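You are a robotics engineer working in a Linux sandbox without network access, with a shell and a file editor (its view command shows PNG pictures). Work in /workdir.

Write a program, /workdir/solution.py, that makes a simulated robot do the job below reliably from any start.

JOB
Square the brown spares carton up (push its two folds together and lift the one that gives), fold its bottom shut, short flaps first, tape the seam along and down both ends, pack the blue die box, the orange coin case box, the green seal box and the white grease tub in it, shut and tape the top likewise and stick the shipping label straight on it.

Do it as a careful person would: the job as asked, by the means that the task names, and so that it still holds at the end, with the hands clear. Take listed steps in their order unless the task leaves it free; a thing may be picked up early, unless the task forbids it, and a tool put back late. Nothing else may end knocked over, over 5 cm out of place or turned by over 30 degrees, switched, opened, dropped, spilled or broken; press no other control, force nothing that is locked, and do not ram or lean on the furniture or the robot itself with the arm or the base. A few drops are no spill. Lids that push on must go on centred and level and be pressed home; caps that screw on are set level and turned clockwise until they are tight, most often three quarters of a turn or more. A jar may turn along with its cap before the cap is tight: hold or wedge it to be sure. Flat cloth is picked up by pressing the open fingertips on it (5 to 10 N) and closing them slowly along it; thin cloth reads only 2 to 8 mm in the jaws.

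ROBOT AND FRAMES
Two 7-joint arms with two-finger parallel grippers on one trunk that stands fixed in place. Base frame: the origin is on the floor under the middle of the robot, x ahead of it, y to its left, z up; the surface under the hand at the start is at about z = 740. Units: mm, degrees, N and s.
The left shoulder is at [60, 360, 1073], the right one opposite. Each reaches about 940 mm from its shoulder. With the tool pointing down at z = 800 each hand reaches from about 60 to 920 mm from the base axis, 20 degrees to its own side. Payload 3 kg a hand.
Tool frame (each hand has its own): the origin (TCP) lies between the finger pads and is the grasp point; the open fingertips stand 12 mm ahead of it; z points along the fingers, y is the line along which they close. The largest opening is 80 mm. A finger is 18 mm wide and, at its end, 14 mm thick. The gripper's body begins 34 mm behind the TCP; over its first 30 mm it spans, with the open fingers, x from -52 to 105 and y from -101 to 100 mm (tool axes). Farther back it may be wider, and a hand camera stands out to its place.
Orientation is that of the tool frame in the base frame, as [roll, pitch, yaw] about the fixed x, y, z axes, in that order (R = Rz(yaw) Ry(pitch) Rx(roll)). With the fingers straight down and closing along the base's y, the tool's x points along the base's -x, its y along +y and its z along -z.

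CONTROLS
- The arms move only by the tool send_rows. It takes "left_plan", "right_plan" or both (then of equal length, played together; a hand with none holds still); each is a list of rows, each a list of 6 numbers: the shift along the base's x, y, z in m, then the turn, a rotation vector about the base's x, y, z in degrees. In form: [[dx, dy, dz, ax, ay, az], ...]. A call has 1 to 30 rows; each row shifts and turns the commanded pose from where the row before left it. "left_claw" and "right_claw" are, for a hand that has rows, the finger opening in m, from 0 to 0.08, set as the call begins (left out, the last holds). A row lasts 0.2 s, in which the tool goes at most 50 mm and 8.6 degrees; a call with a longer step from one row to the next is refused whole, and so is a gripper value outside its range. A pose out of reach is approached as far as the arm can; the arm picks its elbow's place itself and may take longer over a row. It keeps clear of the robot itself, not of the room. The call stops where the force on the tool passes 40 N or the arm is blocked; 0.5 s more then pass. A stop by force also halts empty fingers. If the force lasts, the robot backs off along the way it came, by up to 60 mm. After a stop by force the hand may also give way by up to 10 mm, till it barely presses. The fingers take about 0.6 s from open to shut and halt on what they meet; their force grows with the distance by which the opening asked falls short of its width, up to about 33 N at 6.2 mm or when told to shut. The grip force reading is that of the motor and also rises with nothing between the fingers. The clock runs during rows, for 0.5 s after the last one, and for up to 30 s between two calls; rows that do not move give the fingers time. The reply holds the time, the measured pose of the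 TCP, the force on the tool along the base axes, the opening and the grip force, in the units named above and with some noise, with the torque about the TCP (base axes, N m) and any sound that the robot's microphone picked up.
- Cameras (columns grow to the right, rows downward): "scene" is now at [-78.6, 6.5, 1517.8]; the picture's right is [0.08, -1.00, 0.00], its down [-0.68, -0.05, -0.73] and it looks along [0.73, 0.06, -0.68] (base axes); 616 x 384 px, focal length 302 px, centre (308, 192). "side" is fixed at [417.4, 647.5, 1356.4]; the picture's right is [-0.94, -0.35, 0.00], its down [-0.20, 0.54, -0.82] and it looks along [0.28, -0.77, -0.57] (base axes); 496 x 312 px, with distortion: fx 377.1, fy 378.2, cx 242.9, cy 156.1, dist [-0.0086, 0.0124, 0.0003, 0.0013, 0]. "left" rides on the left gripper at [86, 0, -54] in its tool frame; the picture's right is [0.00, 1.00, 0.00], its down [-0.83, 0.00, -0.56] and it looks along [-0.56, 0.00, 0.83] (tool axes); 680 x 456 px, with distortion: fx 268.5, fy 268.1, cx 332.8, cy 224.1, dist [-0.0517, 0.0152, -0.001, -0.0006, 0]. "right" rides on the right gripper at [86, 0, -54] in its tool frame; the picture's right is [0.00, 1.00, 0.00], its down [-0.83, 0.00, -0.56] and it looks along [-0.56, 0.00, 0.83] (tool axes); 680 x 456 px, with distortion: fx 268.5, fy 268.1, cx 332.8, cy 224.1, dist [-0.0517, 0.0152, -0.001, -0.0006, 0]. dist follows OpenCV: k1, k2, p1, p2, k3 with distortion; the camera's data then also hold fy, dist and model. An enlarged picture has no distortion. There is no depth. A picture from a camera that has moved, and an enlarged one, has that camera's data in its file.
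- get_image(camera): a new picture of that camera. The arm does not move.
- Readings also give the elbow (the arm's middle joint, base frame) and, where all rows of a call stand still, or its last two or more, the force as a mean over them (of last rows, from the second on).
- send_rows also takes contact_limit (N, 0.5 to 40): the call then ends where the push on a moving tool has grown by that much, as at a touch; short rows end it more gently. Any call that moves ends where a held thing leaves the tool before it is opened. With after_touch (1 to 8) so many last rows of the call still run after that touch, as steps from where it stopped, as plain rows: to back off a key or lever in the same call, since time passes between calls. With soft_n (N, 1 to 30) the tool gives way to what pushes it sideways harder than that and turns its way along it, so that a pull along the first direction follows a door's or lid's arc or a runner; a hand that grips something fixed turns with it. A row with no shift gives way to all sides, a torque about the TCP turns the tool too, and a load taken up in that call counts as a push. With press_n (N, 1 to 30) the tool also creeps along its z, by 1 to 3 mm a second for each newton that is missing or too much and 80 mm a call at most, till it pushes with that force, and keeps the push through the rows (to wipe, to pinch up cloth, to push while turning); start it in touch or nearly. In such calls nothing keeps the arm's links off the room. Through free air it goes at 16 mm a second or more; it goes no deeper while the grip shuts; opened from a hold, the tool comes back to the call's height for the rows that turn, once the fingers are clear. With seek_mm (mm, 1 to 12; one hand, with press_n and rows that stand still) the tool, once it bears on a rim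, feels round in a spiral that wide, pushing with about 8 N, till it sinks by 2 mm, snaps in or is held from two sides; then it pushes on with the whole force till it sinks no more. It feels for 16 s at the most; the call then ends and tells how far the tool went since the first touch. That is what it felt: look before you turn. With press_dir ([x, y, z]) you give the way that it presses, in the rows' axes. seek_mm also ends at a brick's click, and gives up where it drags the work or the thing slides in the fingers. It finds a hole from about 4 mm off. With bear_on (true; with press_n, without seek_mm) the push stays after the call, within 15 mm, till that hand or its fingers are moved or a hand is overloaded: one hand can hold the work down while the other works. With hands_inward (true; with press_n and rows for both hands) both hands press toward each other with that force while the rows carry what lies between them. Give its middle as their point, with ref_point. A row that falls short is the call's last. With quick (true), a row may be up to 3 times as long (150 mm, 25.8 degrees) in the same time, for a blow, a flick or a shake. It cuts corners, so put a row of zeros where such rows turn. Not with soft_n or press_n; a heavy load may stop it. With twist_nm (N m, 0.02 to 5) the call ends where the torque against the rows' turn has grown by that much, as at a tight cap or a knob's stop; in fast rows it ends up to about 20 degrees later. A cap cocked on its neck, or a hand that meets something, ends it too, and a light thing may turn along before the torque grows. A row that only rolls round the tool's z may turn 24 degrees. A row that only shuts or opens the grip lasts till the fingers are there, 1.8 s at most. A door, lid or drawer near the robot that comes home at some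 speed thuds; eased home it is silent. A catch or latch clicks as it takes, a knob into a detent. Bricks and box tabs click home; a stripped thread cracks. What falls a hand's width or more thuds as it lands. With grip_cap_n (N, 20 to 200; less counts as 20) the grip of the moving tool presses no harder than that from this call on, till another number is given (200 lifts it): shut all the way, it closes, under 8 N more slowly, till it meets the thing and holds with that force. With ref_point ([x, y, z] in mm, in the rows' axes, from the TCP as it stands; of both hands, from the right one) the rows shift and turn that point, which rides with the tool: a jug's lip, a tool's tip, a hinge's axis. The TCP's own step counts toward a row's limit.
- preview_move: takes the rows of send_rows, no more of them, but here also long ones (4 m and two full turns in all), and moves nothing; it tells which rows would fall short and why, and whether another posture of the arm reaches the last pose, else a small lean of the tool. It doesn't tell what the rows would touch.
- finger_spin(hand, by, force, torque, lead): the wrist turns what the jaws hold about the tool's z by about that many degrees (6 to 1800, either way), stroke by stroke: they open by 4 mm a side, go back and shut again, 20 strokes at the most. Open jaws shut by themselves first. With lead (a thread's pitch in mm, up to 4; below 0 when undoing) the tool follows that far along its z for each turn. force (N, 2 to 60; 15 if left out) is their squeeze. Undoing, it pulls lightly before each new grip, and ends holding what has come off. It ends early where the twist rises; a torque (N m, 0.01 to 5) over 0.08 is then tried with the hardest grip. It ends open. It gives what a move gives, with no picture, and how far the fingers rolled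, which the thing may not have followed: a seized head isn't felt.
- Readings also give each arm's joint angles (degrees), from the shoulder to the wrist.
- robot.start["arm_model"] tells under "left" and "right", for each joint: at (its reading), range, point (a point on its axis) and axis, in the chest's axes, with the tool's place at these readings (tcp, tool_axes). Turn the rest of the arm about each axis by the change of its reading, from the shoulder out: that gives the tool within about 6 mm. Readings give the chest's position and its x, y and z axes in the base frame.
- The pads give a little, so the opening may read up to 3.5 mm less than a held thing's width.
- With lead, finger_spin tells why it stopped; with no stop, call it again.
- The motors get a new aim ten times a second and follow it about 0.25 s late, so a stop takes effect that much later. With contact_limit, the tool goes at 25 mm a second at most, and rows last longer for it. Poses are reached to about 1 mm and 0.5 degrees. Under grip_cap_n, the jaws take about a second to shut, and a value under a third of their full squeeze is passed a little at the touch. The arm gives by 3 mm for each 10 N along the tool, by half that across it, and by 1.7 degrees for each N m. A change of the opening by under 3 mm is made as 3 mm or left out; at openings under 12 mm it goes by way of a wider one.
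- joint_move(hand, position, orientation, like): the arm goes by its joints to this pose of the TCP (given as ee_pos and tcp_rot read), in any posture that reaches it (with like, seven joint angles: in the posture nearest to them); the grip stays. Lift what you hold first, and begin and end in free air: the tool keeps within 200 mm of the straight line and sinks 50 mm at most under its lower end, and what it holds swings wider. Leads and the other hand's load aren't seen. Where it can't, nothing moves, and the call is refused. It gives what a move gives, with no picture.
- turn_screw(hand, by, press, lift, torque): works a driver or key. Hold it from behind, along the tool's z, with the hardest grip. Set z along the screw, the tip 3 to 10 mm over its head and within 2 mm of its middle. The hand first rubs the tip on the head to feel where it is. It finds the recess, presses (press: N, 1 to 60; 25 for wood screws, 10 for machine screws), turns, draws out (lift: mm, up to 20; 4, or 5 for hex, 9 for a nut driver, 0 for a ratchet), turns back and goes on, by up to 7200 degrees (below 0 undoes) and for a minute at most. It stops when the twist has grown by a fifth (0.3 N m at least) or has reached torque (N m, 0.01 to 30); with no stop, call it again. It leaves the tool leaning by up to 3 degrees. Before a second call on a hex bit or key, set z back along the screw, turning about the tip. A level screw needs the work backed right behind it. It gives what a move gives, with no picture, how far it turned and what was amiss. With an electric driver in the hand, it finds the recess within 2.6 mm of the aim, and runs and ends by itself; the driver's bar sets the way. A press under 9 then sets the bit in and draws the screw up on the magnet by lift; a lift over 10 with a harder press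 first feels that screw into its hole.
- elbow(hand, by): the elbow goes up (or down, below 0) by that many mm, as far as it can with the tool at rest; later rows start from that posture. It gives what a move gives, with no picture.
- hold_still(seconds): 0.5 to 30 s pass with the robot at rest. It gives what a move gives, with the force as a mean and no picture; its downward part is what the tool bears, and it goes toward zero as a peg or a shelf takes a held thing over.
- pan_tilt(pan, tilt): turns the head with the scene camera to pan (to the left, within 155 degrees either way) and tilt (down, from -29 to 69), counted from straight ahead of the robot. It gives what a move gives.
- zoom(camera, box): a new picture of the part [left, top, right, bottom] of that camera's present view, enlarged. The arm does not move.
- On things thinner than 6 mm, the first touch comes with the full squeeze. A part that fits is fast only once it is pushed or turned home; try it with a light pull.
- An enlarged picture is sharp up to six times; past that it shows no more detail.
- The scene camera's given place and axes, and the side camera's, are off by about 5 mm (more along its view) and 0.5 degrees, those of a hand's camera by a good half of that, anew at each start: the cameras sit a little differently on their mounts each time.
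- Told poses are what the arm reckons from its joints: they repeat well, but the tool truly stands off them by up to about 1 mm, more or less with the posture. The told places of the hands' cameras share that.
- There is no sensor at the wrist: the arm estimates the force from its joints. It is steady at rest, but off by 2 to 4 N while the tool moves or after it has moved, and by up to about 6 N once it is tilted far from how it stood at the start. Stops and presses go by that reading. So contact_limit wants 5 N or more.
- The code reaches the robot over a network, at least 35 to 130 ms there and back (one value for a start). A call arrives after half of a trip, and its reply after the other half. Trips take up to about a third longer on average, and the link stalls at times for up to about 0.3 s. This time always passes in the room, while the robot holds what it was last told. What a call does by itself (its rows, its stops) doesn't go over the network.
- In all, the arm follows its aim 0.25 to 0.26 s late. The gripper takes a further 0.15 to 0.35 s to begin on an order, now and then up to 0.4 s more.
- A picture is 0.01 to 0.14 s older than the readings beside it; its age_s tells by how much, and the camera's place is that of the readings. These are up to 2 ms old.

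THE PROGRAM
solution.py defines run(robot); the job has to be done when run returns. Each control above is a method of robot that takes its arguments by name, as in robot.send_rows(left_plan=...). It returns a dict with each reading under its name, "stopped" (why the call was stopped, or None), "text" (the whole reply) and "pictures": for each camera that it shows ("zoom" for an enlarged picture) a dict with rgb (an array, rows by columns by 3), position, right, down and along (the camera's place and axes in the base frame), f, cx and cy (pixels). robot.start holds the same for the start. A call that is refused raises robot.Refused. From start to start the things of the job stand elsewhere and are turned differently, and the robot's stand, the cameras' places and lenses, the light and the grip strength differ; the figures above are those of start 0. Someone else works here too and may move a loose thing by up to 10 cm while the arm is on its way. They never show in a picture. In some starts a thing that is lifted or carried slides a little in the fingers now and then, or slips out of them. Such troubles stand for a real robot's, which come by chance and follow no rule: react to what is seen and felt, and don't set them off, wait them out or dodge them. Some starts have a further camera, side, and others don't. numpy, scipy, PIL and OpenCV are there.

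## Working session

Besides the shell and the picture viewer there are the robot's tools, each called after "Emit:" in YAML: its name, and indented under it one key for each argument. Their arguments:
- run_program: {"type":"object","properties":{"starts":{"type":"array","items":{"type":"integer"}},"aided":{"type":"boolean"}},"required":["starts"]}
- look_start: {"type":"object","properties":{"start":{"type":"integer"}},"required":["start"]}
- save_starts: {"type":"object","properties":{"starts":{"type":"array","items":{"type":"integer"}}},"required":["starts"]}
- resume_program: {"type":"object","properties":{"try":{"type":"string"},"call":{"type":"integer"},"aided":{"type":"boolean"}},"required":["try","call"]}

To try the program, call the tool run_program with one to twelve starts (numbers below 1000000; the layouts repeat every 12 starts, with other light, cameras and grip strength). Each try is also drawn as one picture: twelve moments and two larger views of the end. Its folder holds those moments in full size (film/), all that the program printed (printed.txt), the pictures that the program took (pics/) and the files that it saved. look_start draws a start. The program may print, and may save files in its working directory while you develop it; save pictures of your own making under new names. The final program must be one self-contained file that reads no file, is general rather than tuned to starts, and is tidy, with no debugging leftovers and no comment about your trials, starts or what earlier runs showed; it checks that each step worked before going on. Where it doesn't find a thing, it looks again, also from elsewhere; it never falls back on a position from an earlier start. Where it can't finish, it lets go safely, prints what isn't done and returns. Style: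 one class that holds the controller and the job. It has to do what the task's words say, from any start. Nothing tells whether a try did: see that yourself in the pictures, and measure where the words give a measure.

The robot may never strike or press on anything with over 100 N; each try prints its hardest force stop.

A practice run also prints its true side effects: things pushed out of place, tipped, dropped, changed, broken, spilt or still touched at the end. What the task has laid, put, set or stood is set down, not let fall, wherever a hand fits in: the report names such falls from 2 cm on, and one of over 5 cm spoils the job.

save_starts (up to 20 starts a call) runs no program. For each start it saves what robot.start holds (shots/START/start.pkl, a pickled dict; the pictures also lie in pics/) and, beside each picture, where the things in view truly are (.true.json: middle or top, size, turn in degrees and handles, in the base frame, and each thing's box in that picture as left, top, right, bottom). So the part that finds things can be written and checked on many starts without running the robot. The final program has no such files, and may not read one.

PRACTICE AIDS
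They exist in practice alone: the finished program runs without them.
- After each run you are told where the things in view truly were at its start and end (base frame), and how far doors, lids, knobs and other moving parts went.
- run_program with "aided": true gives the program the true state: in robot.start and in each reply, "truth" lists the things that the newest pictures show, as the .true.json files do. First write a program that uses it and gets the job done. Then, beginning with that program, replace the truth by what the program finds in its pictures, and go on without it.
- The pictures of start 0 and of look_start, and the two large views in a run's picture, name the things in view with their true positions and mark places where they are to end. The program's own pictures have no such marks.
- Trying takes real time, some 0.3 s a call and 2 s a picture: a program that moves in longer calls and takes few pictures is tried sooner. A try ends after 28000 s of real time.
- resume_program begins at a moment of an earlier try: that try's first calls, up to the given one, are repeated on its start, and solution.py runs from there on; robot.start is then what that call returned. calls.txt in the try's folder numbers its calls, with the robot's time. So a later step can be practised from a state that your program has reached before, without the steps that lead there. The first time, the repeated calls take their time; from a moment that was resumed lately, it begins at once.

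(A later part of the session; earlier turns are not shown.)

```bash
cd /workdir/v2; cat b_ctrl.py c_eyes.py
```

```text
class CartonJob:
    """The controller of both arms, the eyes and the steps of the job."""

    def __init__(self, robot):
        self.robot = robot
        self.state = robot.start
        self.aim = {hand: self.pose(hand) for hand in HANDS}
        self.heard, self.taped = '', set()
        self.edge = None
        self.mid, self.yaw, self.flaps, self.views = None, None, [], []
        self.gun_near, self.gun_place = vec(760, -560, GUN_HEIGHT), None
        self.gun_shift, self.gun_droop = np.zeros(3), 0.0
        self.goods, self.label, self.overview = {}, None, None
        self.carton_block, self.packed_height = None, {}
        self.load, self.dropped = None, False
        self.mount = dict.fromkeys(HANDS, np.zeros(3))
        self.table_tone = dict.fromkeys(HANDS, vec(0, -0.14, 4.45))

    # ------------------------------------------------------------------ control

    def call(self, name, **arguments):
        reply = getattr(self.robot, name)(**arguments)
        if 'left_ee_pos' in reply:
            self.state = reply
        self.heard += ' '.join(line for line in reply['text'].split('\n') if line.startswith('heard'))
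        self.dropped = self.dropped or 'held thing left' in reply['text']
        return reply

    def pose(self, hand):
        rotation = Rotation.from_euler('xyz', self.state[hand + '_tcp_rot'], degrees=True)
        return vec(*self.state[hand + '_ee_pos']), rotation.as_matrix()

    def force(self, hand):
        return vec(*self.state[hand + '_ft_force'])

    def opening(self, hand):
        return self.state[hand + '_grip_width']

    def move(self, paths, step=45, spin=8, claws=None, rest=0, **options):
        """Takes each hand through its waypoints (point, rotation[, mm a row]); None keeps a value.

        Returns False if the motion ended early; a stop leaves both hands commanded to where they are.
        """
        rows = {hand: [] for hand in paths}
        poses = {hand: [self.aim[hand]] for hand in paths}
        for index in range(max(map(len, paths.values()))):
            legs, count = {}, 1
            for hand, path in paths.items():
                point, rotation, *pace = path[min(index, len(path) - 1)]
                p, r = poses[hand][-1]
                shift = np.zeros(3) if point is None else point - p
                twist = np.zeros(3) if rotation is None else turn_vector(rotation @ r.T)
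                legs[hand] = shift, twist
                need = max(np.linalg.norm(shift) / (pace[0] if pace else step), np.linalg.norm(twist) / spin)
                count = max(count, int(np.ceil(need - 1e-6)))
            for hand, (shift, twist) in legs.items():
                delta = Rotation.from_rotvec(twist / count, degrees=True).as_matrix()
                for _ in range(count):
                    p, r = poses[hand][-1]
                    poses[hand].append((p + shift / count, delta @ r))
                    rows[hand].append([*map(float, shift / count / 1000), *map(float, twist / count)])
        for hand in paths:
            rows[hand] += [[0.0] * 6] * rest
            poses[hand] += poses[hand][-1:] * rest
        total = len(rows[hand])
        size = int(np.ceil(total / np.ceil(total / 30)))
        idle = {hand: self.pose(hand) for hand in HANDS if hand not in paths}
        jaws = {hand + '_claw': float(width) / 1000 for hand, width in (claws or {}).items()}
        for first in range(0, total, size):
            plans = {hand + '_plan': rows[hand][first:first + size] for hand in paths}
            reply = self.call('send_rows', **plans, **jaws, **options)
            jaws = {}
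            if reply['stopped'] or 'out of reach' in reply['text']:
                self.settle(*paths)
                self.aim.update(idle if reply['stopped'] else {})
                return False
            for hand in paths:
                self.aim[hand] = poses[hand][min(first + size, total)]
        return True

    def settle(self, *hands):
        """Takes the measured poses for the commanded ones."""
        for hand in hands:
            self.aim[hand] = self.pose(hand)

    def go(self, hand, *path, claw=None, **options):
        return self.move({hand: list(path)}, claws=None if claw is None else {hand: claw}, **options)

    def shift(self, hand, offset, **options):
        return self.go(hand, (self.aim[hand][0] + offset, None), **options)

    def grip(self, hand, width, **options):
        self.go(hand, (None, None), claw=width, rest=3, **options)
        return self.opening(hand)

    def draw_back(self, hand):
        """Takes a hand that has met something away from the carton and up."""
        outward = unit(at_height(self.pose(hand)[0] - self.mid, 0))
        self.shift(hand, 15 * (outward + Z), step=5)
        self.shift(hand, 100 * Z, step=20)

    def need(self, condition, complaint):
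        if not condition:
            raise RuntimeError(complaint)

    def camera_heading(self, hand):
        """Where the camera's side faces, counted on past a full turn as the last joint is."""
        point, rotation = self.aim[hand]
        rough = 180 + bearing(point - SHOULDERS[hand]) + HANDS[hand] * self.state[hand + '_joint angles'][6]
        return rough + wrap(bearing(rotation[:, 0]) - rough)

    def swing(self, hand, point, camera, tilt=0, roll=0, **options):
        """Takes a hand that points roughly down to point, turning it the way round that its wrist allows."""
        start, rotation = self.aim[hand]
        first = vec(self.camera_heading(hand), *np.degrees([np.arcsin(rotation[2, 0]), np.arctan2(-rotation[2, 1], -rotation[2, 2])]))
        change = vec(camera, tilt, roll) - first
        path = []
        for share in np.linspace(0, 1, 2 + int(abs(change[0]) / 24))[1:]:
            angles, place = first + change * share, start + (point - start) * share
            while share < 1 and self.stretch(hand, place, *angles) > 708:
                place = place + 6 * unit(SHOULDERS[hand] - place) * (1, 1, 0)
            path.append((place, tilted(*angles)))
        return self.go(hand, *path, rest=2, **options)

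    @staticmethod
    def stretch(hand, point, camera, tilt, roll=0):
        """The distance from the shoulder to the wrist in this pose."""
        axis = tilted(camera, tilt, roll)[:, 2]
        flange = point - 207 * axis - SHOULDERS[hand]
        return np.linalg.norm(flange - 88 * unit(flange - axis * (flange @ axis)))

    def reaches(self, hand, point, camera, tilt, roll=0, stretch=708):
        """Whether the arm can hold this pose, with its last joint and its stretch within their limits."""
        flange = point - 207 * tilted(camera, tilt, roll)[:, 2] - SHOULDERS[hand]
        last_joint = HANDS[hand] * (camera - 180 - bearing(flange))
        return -195 < last_joint < 114 and self.stretch(hand, point, camera, tilt, roll) < stretch

    def home(self, *hands, claw=None, then=None):
        """Raises the hands and draws them aside, fingers down and elbows up; then takes them to these points."""
        places = {hand: vec(520, WORK_Y + 380 * HANDS[hand], TABLE + 340) for hand in hands}
        claws = None if claw is None else dict.fromkeys(hands, claw)
        upright = all(np.abs(turn_vector(self.aim[hand][1] @ DOWN.T)).max() < 30 for hand in hands)
        paths = {hand: [(at_height(self.aim[hand][0], max(self.aim[hand][0][2], TABLE + 300)), None)] for hand in hands}
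        if not (upright and then):
            self.move({hand: paths[hand] + [(places[hand], DOWN)] for hand in hands}, claws=claws)
            for hand in hands:
                joints = self.state[hand + '_joint angles']
                if np.abs(np.subtract(joints, POSTURE)).max() > 60:
                    self.call('joint_move', hand=hand, position=list(places[hand]), orientation=[180, 0, 180], like=POSTURE)
            self.settle(*hands)
            paths = {hand: [] for hand in hands}
        if then:
            self.move({hand: paths[hand] + [(at_height(then[hand], max(then[hand][2], TABLE + 300)), DOWN), (then[hand], None)]
                       for hand in hands}, claws=claws, rest=2)

    @property
    def along(self):
        return heading(self.yaw)

    @property
    def across(self):
        return heading(self.yaw + 90)


    # ------------------------------------------------------------------ eyes

    def look(self, hand):
        """A picture of a hand's camera: its place, and its colours as logarithms relative to the table's."""
        picture = self.call('get_image', camera=hand)['pictures'][hand]
        axes = np.column_stack([picture['right'], picture['down'], picture['along']])
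        focal, centre = vec(picture['f'], picture.get('fy', picture['f'])), vec(picture['cx'], picture['cy'])
        lens = np.array([[focal[0], 0, centre[0]], [0, focal[1], centre[1]], [0, 0, 1]])
        rgb = cv2.undistort(np.asarray(picture['rgb'], np.float32), lens, vec(*picture.get('dist', [0] * 5)))
        logs = np.log(cv2.GaussianBlur(rgb, (0, 0), 0.7) + 6)
        tones = logs[..., 0] - logs[..., 1], logs[..., 2] - logs[..., 1], logs.mean(axis=2)
        view = SimpleNamespace(origin=picture['position'] + axes @ self.mount[hand], axes=axes, focal=focal,
                               centre=centre, rgb=rgb, light=tones[2], hand=self.pose(hand))
        point, rotation = view.hand
        gap = self.opening(hand) / 2
        finger = np.vstack([block((-11, 11), (gap - 1, gap + 16), (12,)), block((-13, 13), (gap + 2, gap + 28), (-34,))])
        parts = [finger, finger * (1, -1, 1), block((-22, 22), (-100, 100), (-33, -40))]
        view.open = silhouette(view, [part @ rotation.T + point for part in parts]) == 0
        grid = block(range(600, 950, 8), range(-650, 450, 8), (TABLE,))
        values = np.column_stack([sample(view, tone, grid) for tone in tones])
        grey = values[np.abs(values[:, :2] - self.table_tone[hand][:2]).max(axis=1) < 0.16]
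        if len(grey) > 300:
            self.table_tone[hand] = np.median(grey, axis=0)
        view.red, view.blue, view.light = (tone - np.float32(base) for tone, base in zip(tones, self.table_tone[hand]))
        return view

    def calibrate(self, hand, view):
        """Finds how the camera sits on its mount, from the outlines of the black pads of the open fingers."""
        point, rotation = view.hand
        slopes = [cv2.Sobel(cv2.GaussianBlur(view.light, (0, 0), 1), -1, *order) / 8 for order in ((1, 0), (0, 1))]
        outline = np.array([(9, 0.5, 9.2), (9, 9.8, 9.2), (9, 9.8, -5.8), (-9, 9.8, -5.8), (-9, 1, -5.8)])
        outline[:, 1] += self.opening(hand) / 2
        expected, found, reach = [], [], 40
        for side in (1, -1):
            corners = project(view, outline * (1, side, 1) @ rotation.T + point)
            votes = 0
            for first, last in zip(corners, corners[1:]):
                outward = side * unit(last - first)[::-1] * (1, -1)
                contrast = np.clip(slopes[0] * outward[0] + slopes[1] * outward[1], -0.12, 0.12).astype(np.float32)
                for pixel in np.linspace(first, last, 14)[1:-1]:
                    votes = votes + cv2.getRectSubPix(contrast, (2 * reach + 1,) * 2, tuple(map(float, pixel)))
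            peak = np.unravel_index(np.argmax(cv2.GaussianBlur(votes, (0, 0), 0.8)), votes.shape)
            expected.append(corners.mean(axis=0) - view.centre)
            found.append(expected[-1] + peak[::-1] - reach)
        depth = (rotation @ outline.mean(axis=0) + point - view.origin) @ view.axes[:, 2]
        true_depth = depth * (expected[0] - expected[1])[0] / (found[0] - found[1])[0]
        aside = (np.mean(expected, axis=0) * depth - np.mean(found, axis=0) * true_depth) / view.focal
        offset = vec(*aside, depth - true_depth)
        if abs((found[0] - found[1])[1]) > 6 or np.abs(offset).max() > 15:
            return None
        self.mount[hand] = offset
        return offset

    @staticmethod
    def edge_in(view):
        """Where the table's front edge passes the work place, or None."""
        xs, ys = np.arange(440, 700.0), np.arange(WORK_Y - 500, WORK_Y + 200, 10.0)
        grid = block(xs, ys, (TABLE,)).reshape(len(xs), len(ys), 3)
        table = cv2.blur(np.nan_to_num(sample(view, evidence(view, 'table'), grid)), (1, 15))
        step = table[16:] - table[:-16]

        def strength(row, slope):
            rows = np.clip(row + np.round(slope * (ys - WORK_Y)).astype(int), 0, len(step) - 1)
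            return step[rows, range(len(ys))].mean()

        best, row = max((strength(row, slope), row) for row in range(len(step)) for slope in np.linspace(-0.1, 0.1, 21))
        return xs[row + 8] if best > 0.6 else None

    @staticmethod
    def search(views, seeds, materials, shape, yaws, least, within, scatter=0):
        """Fits the shape to the materials, on a patch of the material seeds: (grade, x, y, yaw), grade 0 if none."""
        maps = [filled(np.maximum(filled(evidence(view, seeds), seeds in GOODS), evidence(view, *materials))) * view.open
                for view in views]
        middles = [part.mean(axis=0) for part in shape]
        offsets = block((0, -scatter, scatter), (0, -scatter, scatter), (0,)) if scatter else [np.zeros(3)]
        points = [point for point in blobs(views[0], evidence(views[0], seeds), TABLE + middles[0][2], least) if within(point)]
        results = [(0, 0, 0, 0)]
        for point in points[:3]:
            starts = [(*(point + offset - turn(Z, yaw) @ middle)[:2], yaw) for yaw in yaws for middle in middles for offset in offsets]
            start = max(starts, key=lambda start: covered(views, maps, placed(shape, *start)))
            values, grade = fit(views, maps, lambda *place: placed(shape, *place), start, (8, 8, 8))
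            if covered(views, [evidence(view, seeds) > 0 for view in views], placed(shape, *values)) > 40:
                results.append((grade, *values))
        return max(results)

    def find(self, what, hand, spots, finder):
        """Looks down from each of the spots in turn (None: from where the hand is) till finder has a result."""
        for spot in spots:
            if spot is not None:
                self.swing(hand, spot, 180, claw=80)
            result = finder(self.look(hand))
            if result is not None:
                return result
        raise RuntimeError(f'cannot find the {what}')

    def survey(self):
        """Calibrates the hands' cameras and finds the table's edge, the label, the carton and the goods."""
        spots = {hand: [vec(650 + dx, WORK_Y + 280 * side + dy, TABLE + 320 + dz)
                        for dx, dy, dz in ((0, 0, 0), (60, -90 * side, -20), (-50, 70 * side, 30), (70, 90 * side, -40))]
                 for hand, side in HANDS.items()}
        self.move({hand: [(at_height(self.aim[hand][0], TABLE + 320), None), (spots[hand][0], DOWN)] for hand in HANDS},
                  claws=dict.fromkeys(HANDS, 80), rest=2)
        for hand in HANDS:
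            spots[hand][0] = None
            self.find('pads of the fingers', hand, spots[hand], lambda view: self.calibrate(hand, view))
        self.edge = self.find('edge of the table', 'right', spots['right'], self.edge_in)
        self.see_flat(spots['right'])
        self.carton_block = 75, (376, 252, 12)
        self.overview = self.look('left')
        self.label = self.find('label', 'left', spots['left'], self.label_in)
        for colour in GOODS:
            self.see_goods(colour, spots['left'])

    def on_table(self, point):
        return self.edge - 10 < point[0] < self.edge + 420

    def see_flat(self, spots):
        def finder(view):
            grade, *place = self.search([view], 'card', ['card'], FLAT, range(-150, -29, 10), 20000, self.on_table)
            return place if grade > 0.85 else None

        x, y, self.yaw = self.find('flat carton', 'right', spots, finder)
        self.mid = vec(x, y, TABLE)

    def label_in(self, view):
        """The point on the label's middle line where its stiff end begins, and the way that it points."""
        grade, x, y, yaw = self.search([view], 'white', ['white'], label(LABEL_HEIGHT), range(-60, 61, 15), 3000,
                                       lambda point: self.on_table(point) and -200 < point[1] < 450)
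        way = heading(wrap(yaw, 180))
        return (vec(x, y, LABEL_HEIGHT) - LABEL_FOLD * way, way) if grade > 0.8 else None

    def watch(self, height):
        """Takes both hands to either side of the carton, above height, and returns their views."""
        self.home(*HANDS, claw=80, then={hand: at_height(self.mid + vec(-20, 185 * side, 0), height + 85)
                                         for hand, side in HANDS.items()})
        self.views = [self.look(hand) for hand in HANDS]
        return self.views

    def see_carton(self, views, shape, extras=(), steps=()):
        """Fits shape(*extras) to the card in the views; on success moves mid and yaw and returns the extras."""
        maps = [filled(evidence(view, 'card', 'tape')) * view.open for view in views]
        for dx, dy, turned in ((0, 0, 0), (0, 70, 25), (0, -70, -25), (70, 0, -25), (-70, 0, 25), (0, 0, 60), (0, 0, -60)):
            start = self.mid[0] + dx, self.mid[1] + dy, self.yaw + turned, *extras
            values, grade = fit(views, maps, lambda x, y, yaw, *more: placed(shape(*more), x, y, yaw), start, (12, 12, 5, *steps))
            self.last = grade
            if grade > 0.8:
                self.mid, self.yaw = vec(*values[:2], TABLE), self.yaw + wrap(values[2] - self.yaw, 180)
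                return list(values[3:])
        return None

    def see_standing(self, rim, short=0, long=0):
        """Measures the standing carton and returns the angles of its long flaps; it must be as expected."""
        for lift in (0, 70):
            views = self.watch(rim + FLAP * cos(short if abs(long) > 45 else 0) + lift)
            if long == 90:
                angles = self.see_carton(views, lambda: standing(rim, 90, 90, 90))
            else:
                angles = self.see_carton(views, lambda *angles: standing(rim, short, *angles), (long, long, 0), (8, 8, 6))
            if angles is not None:
                self.flaps = angles[:2]
                return self.flaps
        raise RuntimeError('the carton does not stand as it should')

    def handle_in_hand(self):
        """How far the gun has pivoted and slid along the fingers, from the width of its handle near and far."""
        view = self.look('right')
        point, rotation = view.hand
        slope = np.gradient(cv2.GaussianBlur(view.rgb[..., 0] - view.rgb[..., 1], (0, 0), 1), axis=1)
        rows, edges = np.linspace(10, 280, 46), []
        for side in (1, -1):
            sharpness = np.sqrt(np.maximum(side * slope, 0))
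            ends = view.centre[0] - side * vec(115, 65)
            for reach, step in ((75, 1.5), (2, 0.2)):
                options = ends + block(span(-reach, reach, step), span(-reach, reach, step) * 0.6, (0,))[:, :2]
                columns = np.linspace(*options.T, len(rows)).T
                scores = map_coordinates(sharpness, [np.broadcast_to(rows, columns.shape), columns], order=1).mean(axis=1)
                ends = options[np.argmax(scores)]
            self.need(scores.max() > 1.2, 'the gun is not seen in the hand')
            edges.append(ends)
        rays = [view.axes @ np.append((vec(column, row) - view.centre) / view.focal, 1)
                for column, row in zip(np.mean(edges, axis=0), rows[[0, -1]])]
        depths = HANDLE_WIDTH * view.focal[0] / (edges[1] - edges[0])
        x, _, z = ((view.origin + rays * depths[:, None] - point) @ rotation).T
        line = np.polyfit(x, z, 1)
        self.gun_droop, self.gun_shift[2] = -np.degrees(np.arctan(line[0])), line[1] + 13.5
```

```bash
cd /workdir/v2; cat d_carton.py
```

```text
    # ------------------------------------------------------------------ squaring

    def drag_flat(self):
        """Slides the flat carton under two fingertips to where both hands can work on it."""
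        target = vec(self.edge + WORK_INSET, WORK_Y - 10, TABLE)

        def over(share, turned, height):
            yaw = self.yaw + (-90 - self.yaw) * turned
            point = self.mid + (target - self.mid) * share + 100 * heading(yaw) + height * Z
            return point, turn(Z, yaw + 90) @ DOWN

        self.go('right', over(0, 0, 70), (*over(0, 0, 30), 20), (*over(0, 0, 20), 4), claw=80, rest=1)
        self.go('right', over(0.7, 0.3, 20), over(1, 1, 20), step=12, spin=3, rest=1)
        self.shift('right', 200 * Z)
        self.mid, self.yaw = target, -90

    def open_flat(self):
        """Pushes the folds together, lifts the right one and leans the tube over so that it stays square."""
        mid, u, v = self.mid, self.along, self.across
        hinge = mid + u * LENGTH / 2 + BOARD * Z
        upright = turn(v, 14) @ turn(Z, self.yaw + 90) @ DOWN

        def lifter(angle, push=0.0, sink=0.0):
            fold = hinge + WIDTH * (u * cos(angle) + Z * sin(angle))
            fold = fold - push * unit(fold - hinge + LENGTH * u) + Z * (np.interp(angle, [90, 130], [2, 5]) - sink)
            return fold - upright @ vec(0, -40, 12), upright

        def stop(angle, push):
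            lean = np.interp(angle, [15, 60], [2.5, 27])
            rotation = turn(v, -lean) @ turn(Z, self.yaw) @ DOWN
            give = max(0.0, 75 * (cos(77) / sin(77) - cos(angle) / sin(angle)))
            point = mid - u * (LENGTH / 2 - push + give) - rotation @ vec(-9, 0, 9)
            return at_height(point, TABLE + 0.8 + 12 * cos(lean) + 8 * sin(lean)), rotation

        clear = {'left': stop(2, -10), 'right': lifter(2, -10)}
        if not self.move({hand: [(p + 120 * Z, r), (p + 40 * Z, r), (p + 16 * Z, r, 12), (p, r, 2.5)]
                          for hand, (p, r) in clear.items()}, claws={'left': 0, 'right': 80}):
            return
        self.move({'left': [stop(2, 8)], 'right': [lifter(2, 8)]}, step=2, rest=1)
        angles = (8, 15, 25, 45, 60, 70, 80, 90, 100)
        pushes = np.interp(angles, [8, 15, 25, 45, 80], [8, 7, 5, 3, 2])
        self.move({'left': [stop(a, push) for a, push in zip(angles, pushes)],
                   'right': [lifter(a, push, np.interp(a, [45, 90], [0, 6])) for a, push in zip(angles, pushes)]},
                  step=6, spin=3)
        point = self.aim['left'][0]
        self.go('left', (point - 30 * u + 5 * Z, None, 10), (point - 190 * u + 170 * Z - 60 * v, None))
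        self.go('right', *[(*lifter(a, 0, np.interp(a, [100, 130], [6, 4])), 12 if a < 127 else 3)
                           for a in (110, 118, 126, 133)], rest=18)
        self.go('right', *[(*lifter(a), 14) for a in range(125, 70, -10)], (lifter(75)[0] + 30 * u + 60 * Z, None))

    # ------------------------------------------------------------------ turning the carton

    def carry_between_hands(self, poses, outward, apart=25):
        """Shuts both hands on the carton at the first poses, follows the others, sets it down and lets go."""
        def near(hand, gap, height=0):
            point, rotation = poses[hand][0]
            return point + gap * outward[hand][0] + height * Z, rotation

        self.move({hand: [near(hand, apart + 25, 170), near(hand, apart + 5, 20), (*near(hand, apart), 15)]
                   for hand in HANDS}, claws=dict.fromkeys(HANDS, 44))
        self.move({hand: [near(hand, 0)] for hand in HANDS}, step=4, rest=1)
        self.move({hand: poses[hand][1:] for hand in HANDS}, step=15, spin=6, rest=1)
        paths = {}
        for hand in HANDS:
            point, out = self.aim[hand][0], outward[hand][1]
            paths[hand] = [(point + 12 * out, None, 4), (point + 55 * out + 30 * Z, None, 25),
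                           (point + 80 * out + 220 * Z, None)]
        self.move(paths)

    def stand_up(self):
        """Turns the lying tube by a quarter so that the flaps that faced the robot are on top."""
        u, v = self.along, self.across
        half_height, half_depth = WIDTH / 2 + BOARD, HEIGHT / 2 + FLAP
        centre = self.mid + half_height * Z
        target = vec(self.edge + WORK_INSET + 10, WORK_Y, TABLE)
        poses, outward = {}, {}
        for hand, side in HANDS.items():
            out = -side * u
            rotation = frame(-out * cos(15) + v * sin(15), -v)
            point = self.mid + 110 * Z + out * (LENGTH / 2 + BOARD - 5) - rotation @ vec(8, 0, 12)
            poses[hand], outward[hand] = [(point, rotation)], (out, out)
            for angle in (0, 10, 20, 30, 45, 60, 70, 80, 90):
                swing = turn(-u, angle)
                middle = at_height(centre + (target - centre) * angle / 90,
                                   TABLE + half_height * cos(angle) + half_depth * sin(angle) + 12)
                poses[hand].append((middle + swing @ (point - centre), swing @ rotation))
            poses[hand].append((poses[hand][-1][0] - 13 * Z, None, 3))
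        self.carry_between_hands(poses, outward)
        self.mid = target

    def swing_round(self):
        """Pinches the near long flap and turns the carton on the table till its seam points at the robot."""
        target = vec(self.edge + WORK_INSET, WORK_Y, TABLE)
        rotation = frame(-Z, self.along)
        pinch = at_height(self.mid - self.across * (WIDTH + BOARD) / 2, RIM_INVERTED + FLAP - 14)
        self.go('right', (pinch + 70 * Z, rotation), (pinch, None, 15), claw=50)
        self.grip('right', 0, grip_cap_n=200)
        path = []
        for share in np.linspace(0, 1, 7)[1:]:
            swing = turn(Z, (WORK_YAW - self.yaw) * share)
            path.append((self.mid + (target - self.mid) * share + swing @ (pinch - self.mid), swing @ rotation))
        self.go('right', *path, step=14, spin=6, rest=1)
        self.grip('right', 40)
        self.shift('right', 70 * Z)
        self.mid, self.yaw = target, WORK_YAW

    def turn_over(self):
        """Lifts the carton by its long walls and turns it end over end onto its taped bottom."""
        top, grip_height = RIM_INVERTED + BOARD, TABLE + 112
        centre = at_height(self.mid, (TABLE + top) / 2)
        target = vec(self.edge + WORK_INSET, WORK_Y, centre[2])
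        poses, outward = {}, {}
        for hand, side in HANDS.items():
            out = side * self.across
            touch = at_height(self.mid, grip_height) + out * (WIDTH / 2 + BOARD - 5)

            def held(angle, lift):
                dip = np.interp(angle, [0, 90, 180], [8, 0, -18])
                rotation = frame(-out * cos(dip) - Z * sin(dip), -Z)
                point = touch - rotation[:, 2] * 12 + out * 8 * abs(sin(dip))
                swing = turn(Z, (WORK_YAW - self.yaw) * angle / 180) @ turn(self.across, angle)
                rise = (LENGTH / 2 + BOARD) * sin(angle) + (centre[2] - TABLE) * (abs(cos(angle)) - 1) + lift
                return centre + (target - centre) * angle / 180 + rise * Z + swing @ (point - centre), swing @ rotation

            poses[hand] = [held(0, 0), *[held(angle, 14) for angle in range(0, 181, 15)], (*held(180, -1), 3)]
            outward[hand] = out, side * heading(WORK_YAW + 90)
        self.carry_between_hands(poses, outward)
        self.mid, self.yaw = at_height(target, TABLE), WORK_YAW

    # ------------------------------------------------------------------ flaps

    def on_flap(self, hinge, inward, angle, radius, rotation, corners, gap):
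        """The pose in which the nearest of the fingertip's corners (tool axes) touches a flap.

        The flap stands on hinge and leans inward by angle. The tip lies radius from the hinge and gap from the
        flap's inner face: outside the flap if gap is positive.
        """
        up = inward * sin(angle) + Z * cos(angle)
        normal = np.sign(gap) * (Z * sin(angle) - inward * cos(angle))
        corners = np.array(corners, float) @ rotation.T
        tip = corners.mean(axis=0)
        return hinge + up * radius + normal * (abs(gap) + tip @ normal - (corners @ normal).min()) - tip, rotation

    def fold_short_flaps(self, rim):
        """Bends both short flaps far in with one finger each, so that they spring back to level."""
        def press(hand, angle, back=0.0):
            side = HANDS[hand]
            inward = side * self.along
            tilt, lean = (np.interp(angle, [60, 140], [25, 14]), 0) if hand == 'left' else (np.interp(angle, [30, 110], [-8, 0]), 18)
            rotation = turn(self.along, lean) @ frame(inward * sin(tilt) - Z * cos(tilt), side * self.across)
            hinge = at_height(self.mid - inward * LENGTH / 2, rim - BOARD) + self.across * lean
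            finger = np.sign(rotation[:, 1] @ inward)
            corners = [(x, finger * y, 13) for x in (-8, 8) for y in (40, 54)]
            radius = np.interp(angle, [0, 90, 135], [52, 45, 34])
            return self.on_flap(hinge, inward, angle, radius, rotation, corners, BOARD + back)

        ready = {hand: press(hand, 0, 16) for hand in HANDS}
        self.move({hand: [(p + 70 * Z, r), (p, r, 20)] for hand, (p, r) in ready.items()},
                  claws=dict.fromkeys(HANDS, 80))
        self.move({hand: [press(hand, angle) for angle in span(0, 165, 11)] for hand in HANDS}, step=6, rest=22)
        self.move({hand: [*[(*press(hand, angle), 10) for angle in span(140, 70, 18)],
                          (press(hand, 70)[0] + 110 * Z, None)] for hand in HANDS})

    def on_long_flap(self, hand, rim, angle, tilt, gap, radius=48, ahead=0):
        inward = -HANDS[hand] * self.across
        rotation = frame(inward * sin(tilt) - Z * cos(tilt), -inward * cos(tilt) - Z * sin(tilt))
        hinge = at_height(self.mid - inward * WIDTH / 2 + ahead * self.along, rim)
        return self.on_flap(hinge, inward, angle, radius, rotation, [(-9, 0, 12), (9, 0, 12)], gap)

    def spread_long_flaps(self):
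        """Bends both long flaps outward till they stay out of the way of a hand in the carton."""
        def press(hand, angle, back=0.0):
            return self.on_long_flap(hand, RIM_UPRIGHT, angle, 20, -0.1 - back, 54)

        ready = {hand: press(hand, 0, 16) for hand in HANDS}
        self.move({hand: [(p + 70 * Z, r), (p, r, 15)] for hand, (p, r) in ready.items()},
                  claws=dict.fromkeys(HANDS, 60))
        self.move({hand: [press(hand, angle) for angle in span(0, -130, 11)] for hand in HANDS}, step=7, rest=15)
        self.move({hand: [*[(*press(hand, angle), 12) for angle in span(-115, -60, 18)],
                          (press(hand, -60)[0] + 110 * Z, None)] for hand in HANDS})

    def fold_long_flaps(self, rim):
        """Brings both long flaps down onto the short ones and leaves the left hand holding them; False if they jam."""
        def press(hand, angle, back=0.0):
            tilt = np.interp(angle, [-80, -10], [70, 25])
            return self.on_long_flap(hand, rim, angle, tilt, BOARD + back, ahead=50 if hand == 'right' else 20)

        paths, start = {}, min(*self.flaps, 0)
        for hand, side in HANDS.items():
            point, rotation = press(hand, start, 22)
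            aside = point + side * self.across * (50 if start < -20 else 0)
            paths[hand] = [(aside + 90 * Z, rotation), (aside, None, 25), (point, None, 12)]
        self.move(paths, claws=dict.fromkeys(HANDS, 60))
        self.move({hand: [press(hand, angle) for angle in span(start, 0, 10)] for hand in HANDS}, step=6)
        if not self.move({hand: [press(hand, angle) for angle in (10, 20, 30, 40)] for hand in HANDS}, step=4, contact_limit=18):
            self.move({hand: [press(hand, 0, 12)] for hand in HANDS}, step=6)
            return False
        self.move({hand: [press(hand, angle) for angle in span(50, 92, 11)] for hand in HANDS}, step=6, rest=10)
        self.go('left', *[(*press('left', angle), 10) for angle in (75, 60, 45, 30)],
                (press('left', 30)[0] + 60 * Z + 30 * self.across, None))
        self.hold_seam(rim)
        return True

    def hold_seam(self, rim):
        """Folds the left flap again with one finger of the left hand, whose other finger takes over the right flap."""
        rotation = frame(sin(20) * self.along - cos(20) * Z, -self.along)
        hinge = at_height(self.mid + self.across * WIDTH / 2 - 90 * self.along, rim)

        def press(angle, back=0.0):
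            corners = [(x, y, 12) for x in (-9, 9) for y in (25, 39)]
            point, _ = self.on_flap(hinge, -self.across, angle, WIDTH / 2 - 32, rotation, corners, BOARD + back)
            return point - Z * np.interp(angle, [45, 90], [0, 5]), rotation

        self.go('left', (press(20, 10)[0] + 70 * Z + 50 * self.across, rotation), (press(20, 10)[0] + 50 * Z, None),
                (*press(20, 10), 12), claw=50)
        self.need(self.go('left', *[press(angle) for angle in span(20, 90, 10)], step=4, rest=1), 'the long flaps do not go down')
        self.go('right', (self.aim['right'][0] + 12 * Z, None, 6), (self.aim['right'][0] + 90 * Z - 90 * self.across, None))
```

```bash
cd /workdir/v2; cat e_tape.py
```

```text
    # ------------------------------------------------------------------ taping

    def see_gun(self, near, from_here=True):
        """The point at which the gun is gripped and the way that it points, looked for around near."""
        def finder(view):
            grade, *place = self.search([view], 'red', ['red'], GUN, range(-180, 180, 6), 900,
                                        lambda point: self.on_table(point - 40 * X) or self.on_table(point))
            self.last = grade
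            return place if grade > 0.7 else None

        above = vec(min(near[0] - 40, 720), near[1], TABLE + 180)
        spots = [None] * from_here + [above + vec(*offset) for offset in ((0, 0, 0), (-60, -110, 100), (-60, 110, 100))]
        x, y, yaw = self.find('tape gun', 'right', spots, finder)
        self.gun_near = vec(x, y, GUN_HEIGHT)
        return self.gun_near, wrap(yaw)

    def grip_gun(self, point, yaw):
        """Closes the right hand on the gun's handle and returns where the gun lies, or None after a miss."""
        def grasp():
            options = [(point - back * heading(yaw), tilt, back) for back in (0, 15, 30, 45, 60, 80) for tilt in (0, -7)]
            return next((option for option in options if self.reaches('right', option[0], 180 + yaw, option[1], stretch=716)), options[-1])

        for _ in range(3):
            grip, tilt, back = grasp()
            self.swing('right', grip + 60 * Z, 180 + yaw, tilt, claw=80)
            last, (point, yaw) = point, self.see_gun(point)
            if np.linalg.norm(point - last) < 15:
                point = point + heading(yaw) * ((last - point) @ heading(yaw)) / 2
                break
        grip, tilt, back = grasp()
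        self.go('right', (grip + 45 * Z, tilted(180 + yaw, tilt)), claw=52)
        self.go('right', (grip, None, 5), contact_limit=14, rest=1)
        if np.linalg.norm(self.pose('right')[0] - grip) < 5 and 19 < self.grip('right', 0, grip_cap_n=200) < 25:
            if not back:
                self.load, self.dropped = ('right', 'gun'), False
                return point, yaw
            self.shift('right', -(back + 5) * unit(at_height(grip - SHOULDERS['right'], 0)) + 3 * Z, step=6, rest=1)
        self.grip('right', 52)
        self.rise('right', TABLE + 130)
        self.grip('right', 80)
        return None

    def take_gun(self):
        """Finds the gun, grips it by its handle, close to its head, and brings it next to the carton."""
        for _ in range(5):
            place = self.grip_gun(*self.see_gun(self.gun_near, False))
            if place is None:
                continue
            self.gun_place = self.gun_place or place
            self.gun_shift, self.gun_droop = np.zeros(3), 0.0
            self.rise('right', GUN_HEIGHT + 30)
            if self.holds_gun():
                self.swing('right', vec(700, -480, GUN_HEIGHT + 40), 180)
            if self.holds_gun():
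                return
        raise RuntimeError('cannot take the tape gun')

    def holds_gun(self):
        if self.load and (self.dropped or self.opening('right') < 12):
            self.load, self.dropped = None, False
            self.gun_near = self.pose('right')[0]
            self.gun_near[1] = min(self.gun_near[1], WORK_Y - 220)
            self.grip('right', 80)
        return self.load is not None

    def lay_gun(self, point, yaw):
        """Lays the gun down with its handle at point, unless it slips out on the way."""
        self.go('right', (vec(640, -450, TABLE + 300), DOWN), rest=1)
        if self.holds_gun():
            self.handle_in_hand()
            rotation = tilted(180 + yaw, 0) @ turn(Y, -self.gun_droop)
            point = point - rotation @ (self.gun_shift * Z)
            while not self.reaches('right', point, 180 + yaw, -self.gun_droop, stretch=718):
                point = point - 4 * X
            self.go('right', (point + 55 * Z, rotation))
        if self.holds_gun():
            self.lower('right', point, 52)
            self.gun_near = point
            self.go('right', (point + 55 * Z, None, 20))

    def put_gun_back(self):
        """Lays the gun down where it was found, and looks whether it lies there."""
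        for _ in range(4):
            self.lay_gun(*self.gun_place)
            point, yaw = self.see_gun(self.gun_near, False)
            middle, wanted = (p + 20 * heading(a) for p, a in ((point, yaw), self.gun_place))
            if np.linalg.norm(middle - wanted) < 35 and abs(wrap(yaw - self.gun_place[1])) < 18:
                return
            self.take_gun()
        raise RuntimeError('the tape gun is not back in its place')

    def gun_pose(self, point, rake):
        """The hand's pose with the roller's middle at point and the handle rake above the way it rolls."""
        ahead = -self.along
        rotation = frame(np.cross(ahead, Z), cos(rake) * ahead + sin(rake) * Z)
        tool = rotation @ turn(Y, -self.gun_droop)
        return point - rotation @ ROLLER - tool @ self.gun_shift, tool

    def roll(self, top, *stations, **options):
        """Takes the roller through stations (along the seam from its middle, above the top, rake)."""
        path = [self.gun_pose(at_height(self.mid + self.along * u, top + z), rake) for u, z, rake in stations]
        arrived = self.go('right', *path, rest=2, **options)
        self.need(self.holds_gun(), 'the tape gun has slipped out')
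        self.need(arrived or 'contact_limit' in options, 'the tape gun has met something')

    def hold_beside_seam(self, top):
        """Moves the left hand from the seam to the rim of the left flap, out of the gun's way."""
        rotation = frame(-sin(35) * self.across - cos(35) * Z, self.across)
        point = at_height(self.mid - 30 * self.along + 64 * self.across, top + 9)
        self.go('left', (self.aim['left'][0] + 30 * Z - 20 * self.along, None, 10),
                (point + 120 * self.across - 80 * self.along + 46 * Z, rotation), rest=2)
        self.settle('left')
        self.go('left', (point + 20 * self.across + 26 * Z, rotation), (point + 10 * Z, None, 10), (point, None, 3), claw=60, rest=1)

    def listen(self, stretch):
        """Notes the stretch as taped if tape has just been heard to run; returns whether it is taped."""
        if 'rip' in self.heard:
            self.taped.add(stretch)
        self.heard = ''
        return stretch in self.taped

    def tape_end(self, stretch, top, side, first, last, rake):
        """Rolls along the far (side 1) or near (side -1) end wall between two heights, harder till the tape runs."""
        wall = LENGTH / 2 + BOARD + ROLLER_RADIUS
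        for push in (8, 14, 20):
            self.roll(top, (side * (wall + 8), first, rake), (side * (wall - push), first, rake), step=3)
            self.heard = ''
            self.roll(top, (side * (wall - push), last, rake), step=4.5)
            if self.listen(stretch):
                return
            self.roll(top, (side * (wall + 8), last, rake), step=8)

    def touch_down(self, top, unloaded):
        """Sets the roller on the far end of the top, and learns from the touch how far the gun has slid in the hand."""
        end, radius, holding = LENGTH / 2 + BOARD, ROLLER_RADIUS, self.aim['left']
        self.roll(top, (end + 6, 0, 90), (end + 6, radius + 12, 90), (end - 6, radius + 12, 90), step=5)
        self.roll(top, (end - 6, radius - 16, 90), step=1.5, contact_limit=6)
        expected, _ = self.gun_pose(at_height(self.mid + self.along * (end - 6), top + radius - 3), 90)
        self.gun_shift[0] -= (self.pose('right')[0] - expected)[2]
        self.go('left', holding, step=3)
        for _ in range(4):
            self.roll(top, (end - 12, radius - 3, 90), step=1.5)
            missing = 9 - (self.force('right') - unloaded)[2]
            if abs(missing) < 2:
                break
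            self.gun_shift[0] += np.clip(missing / 2.7, -2.5, 2.5)

    def lay_tape(self, top):
        """Rolls the tape up the far end, along the seam and down the near end, and parts it.

        Notes in taped the stretches on which tape was heard to come off the gun.
        """
        end, radius = LENGTH / 2 + BOARD, ROLLER_RADIUS
        self.go('right', (vec(700, -450, TABLE + 260), DOWN))
        self.need(self.holds_gun(), 'the tape gun has slipped out')
        self.roll(top, (end + 35, 70, 90))
        self.settle('right')
        self.handle_in_hand()
        self.roll(top, (end + 26, 20, 90), (end + 24, -TAB, 90), step=20)
        unloaded = self.force('right')
        self.tape_end('far end', top, 1, -TAB, -10, 90)
        self.touch_down(top, unloaded)
        self.heard = ''
        self.roll(top, (-8, radius - 3, 90), step=6)
        self.listen('far half')
        self.hold_beside_seam(top)
        self.roll(top, *[(u, radius - np.interp(u, [-100, -8], [4.5, 3]), np.interp(u, [-100, -8], [40, 90]))
                         for u in span(-18, 8 - end, 10)], step=8, spin=3)
        self.listen('near half')
        self.roll(top, (-end - 4, 9, 37), (-end - 16, 5, 31), (-end - 19, -6, 26), step=3, spin=2)
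        self.tape_end('near end', top, -1, -8, -TAB, 26)
        self.roll(top, (-end - 20, -TAB, 28), step=5)
        self.roll(top, (-end - 60, -52, 48), (-end - 110, -50, 70), (-end - 165, -30, 90), step=20, spin=6)
        self.roll(top, (-end - 150, 60, 90))

    def tape_seen(self, top):
        """Whether a look from the robot's side shows the tape along the seam and well down the near end."""
        end, height = LENGTH / 2 + BOARD, top - TABLE
        self.go('left', (self.aim['left'][0] + 120 * self.across, None))
        self.go('right', (at_height(self.mid - 130 * self.along - 60 * self.across, top + 125), tilted(180 + self.yaw, -15)), rest=2)
        view = self.look('right')
        stretches = [cloud((8 - end, end - 8), (-12, 12), (height, height)), cloud((-end, -end), (-12, 12), (height - 42, height - 8))]
        shares = [sample(view, evidence(view, 'tape'), points) for points in placed(stretches, *self.mid[:2], self.yaw)]
        self.last = [np.mean(s > 0) for s in shares], [np.mean(np.isfinite(s)) for s in shares]
        return all(np.sum(values > 0) > 0.85 * np.sum(np.isfinite(values)) for values in shares)
```

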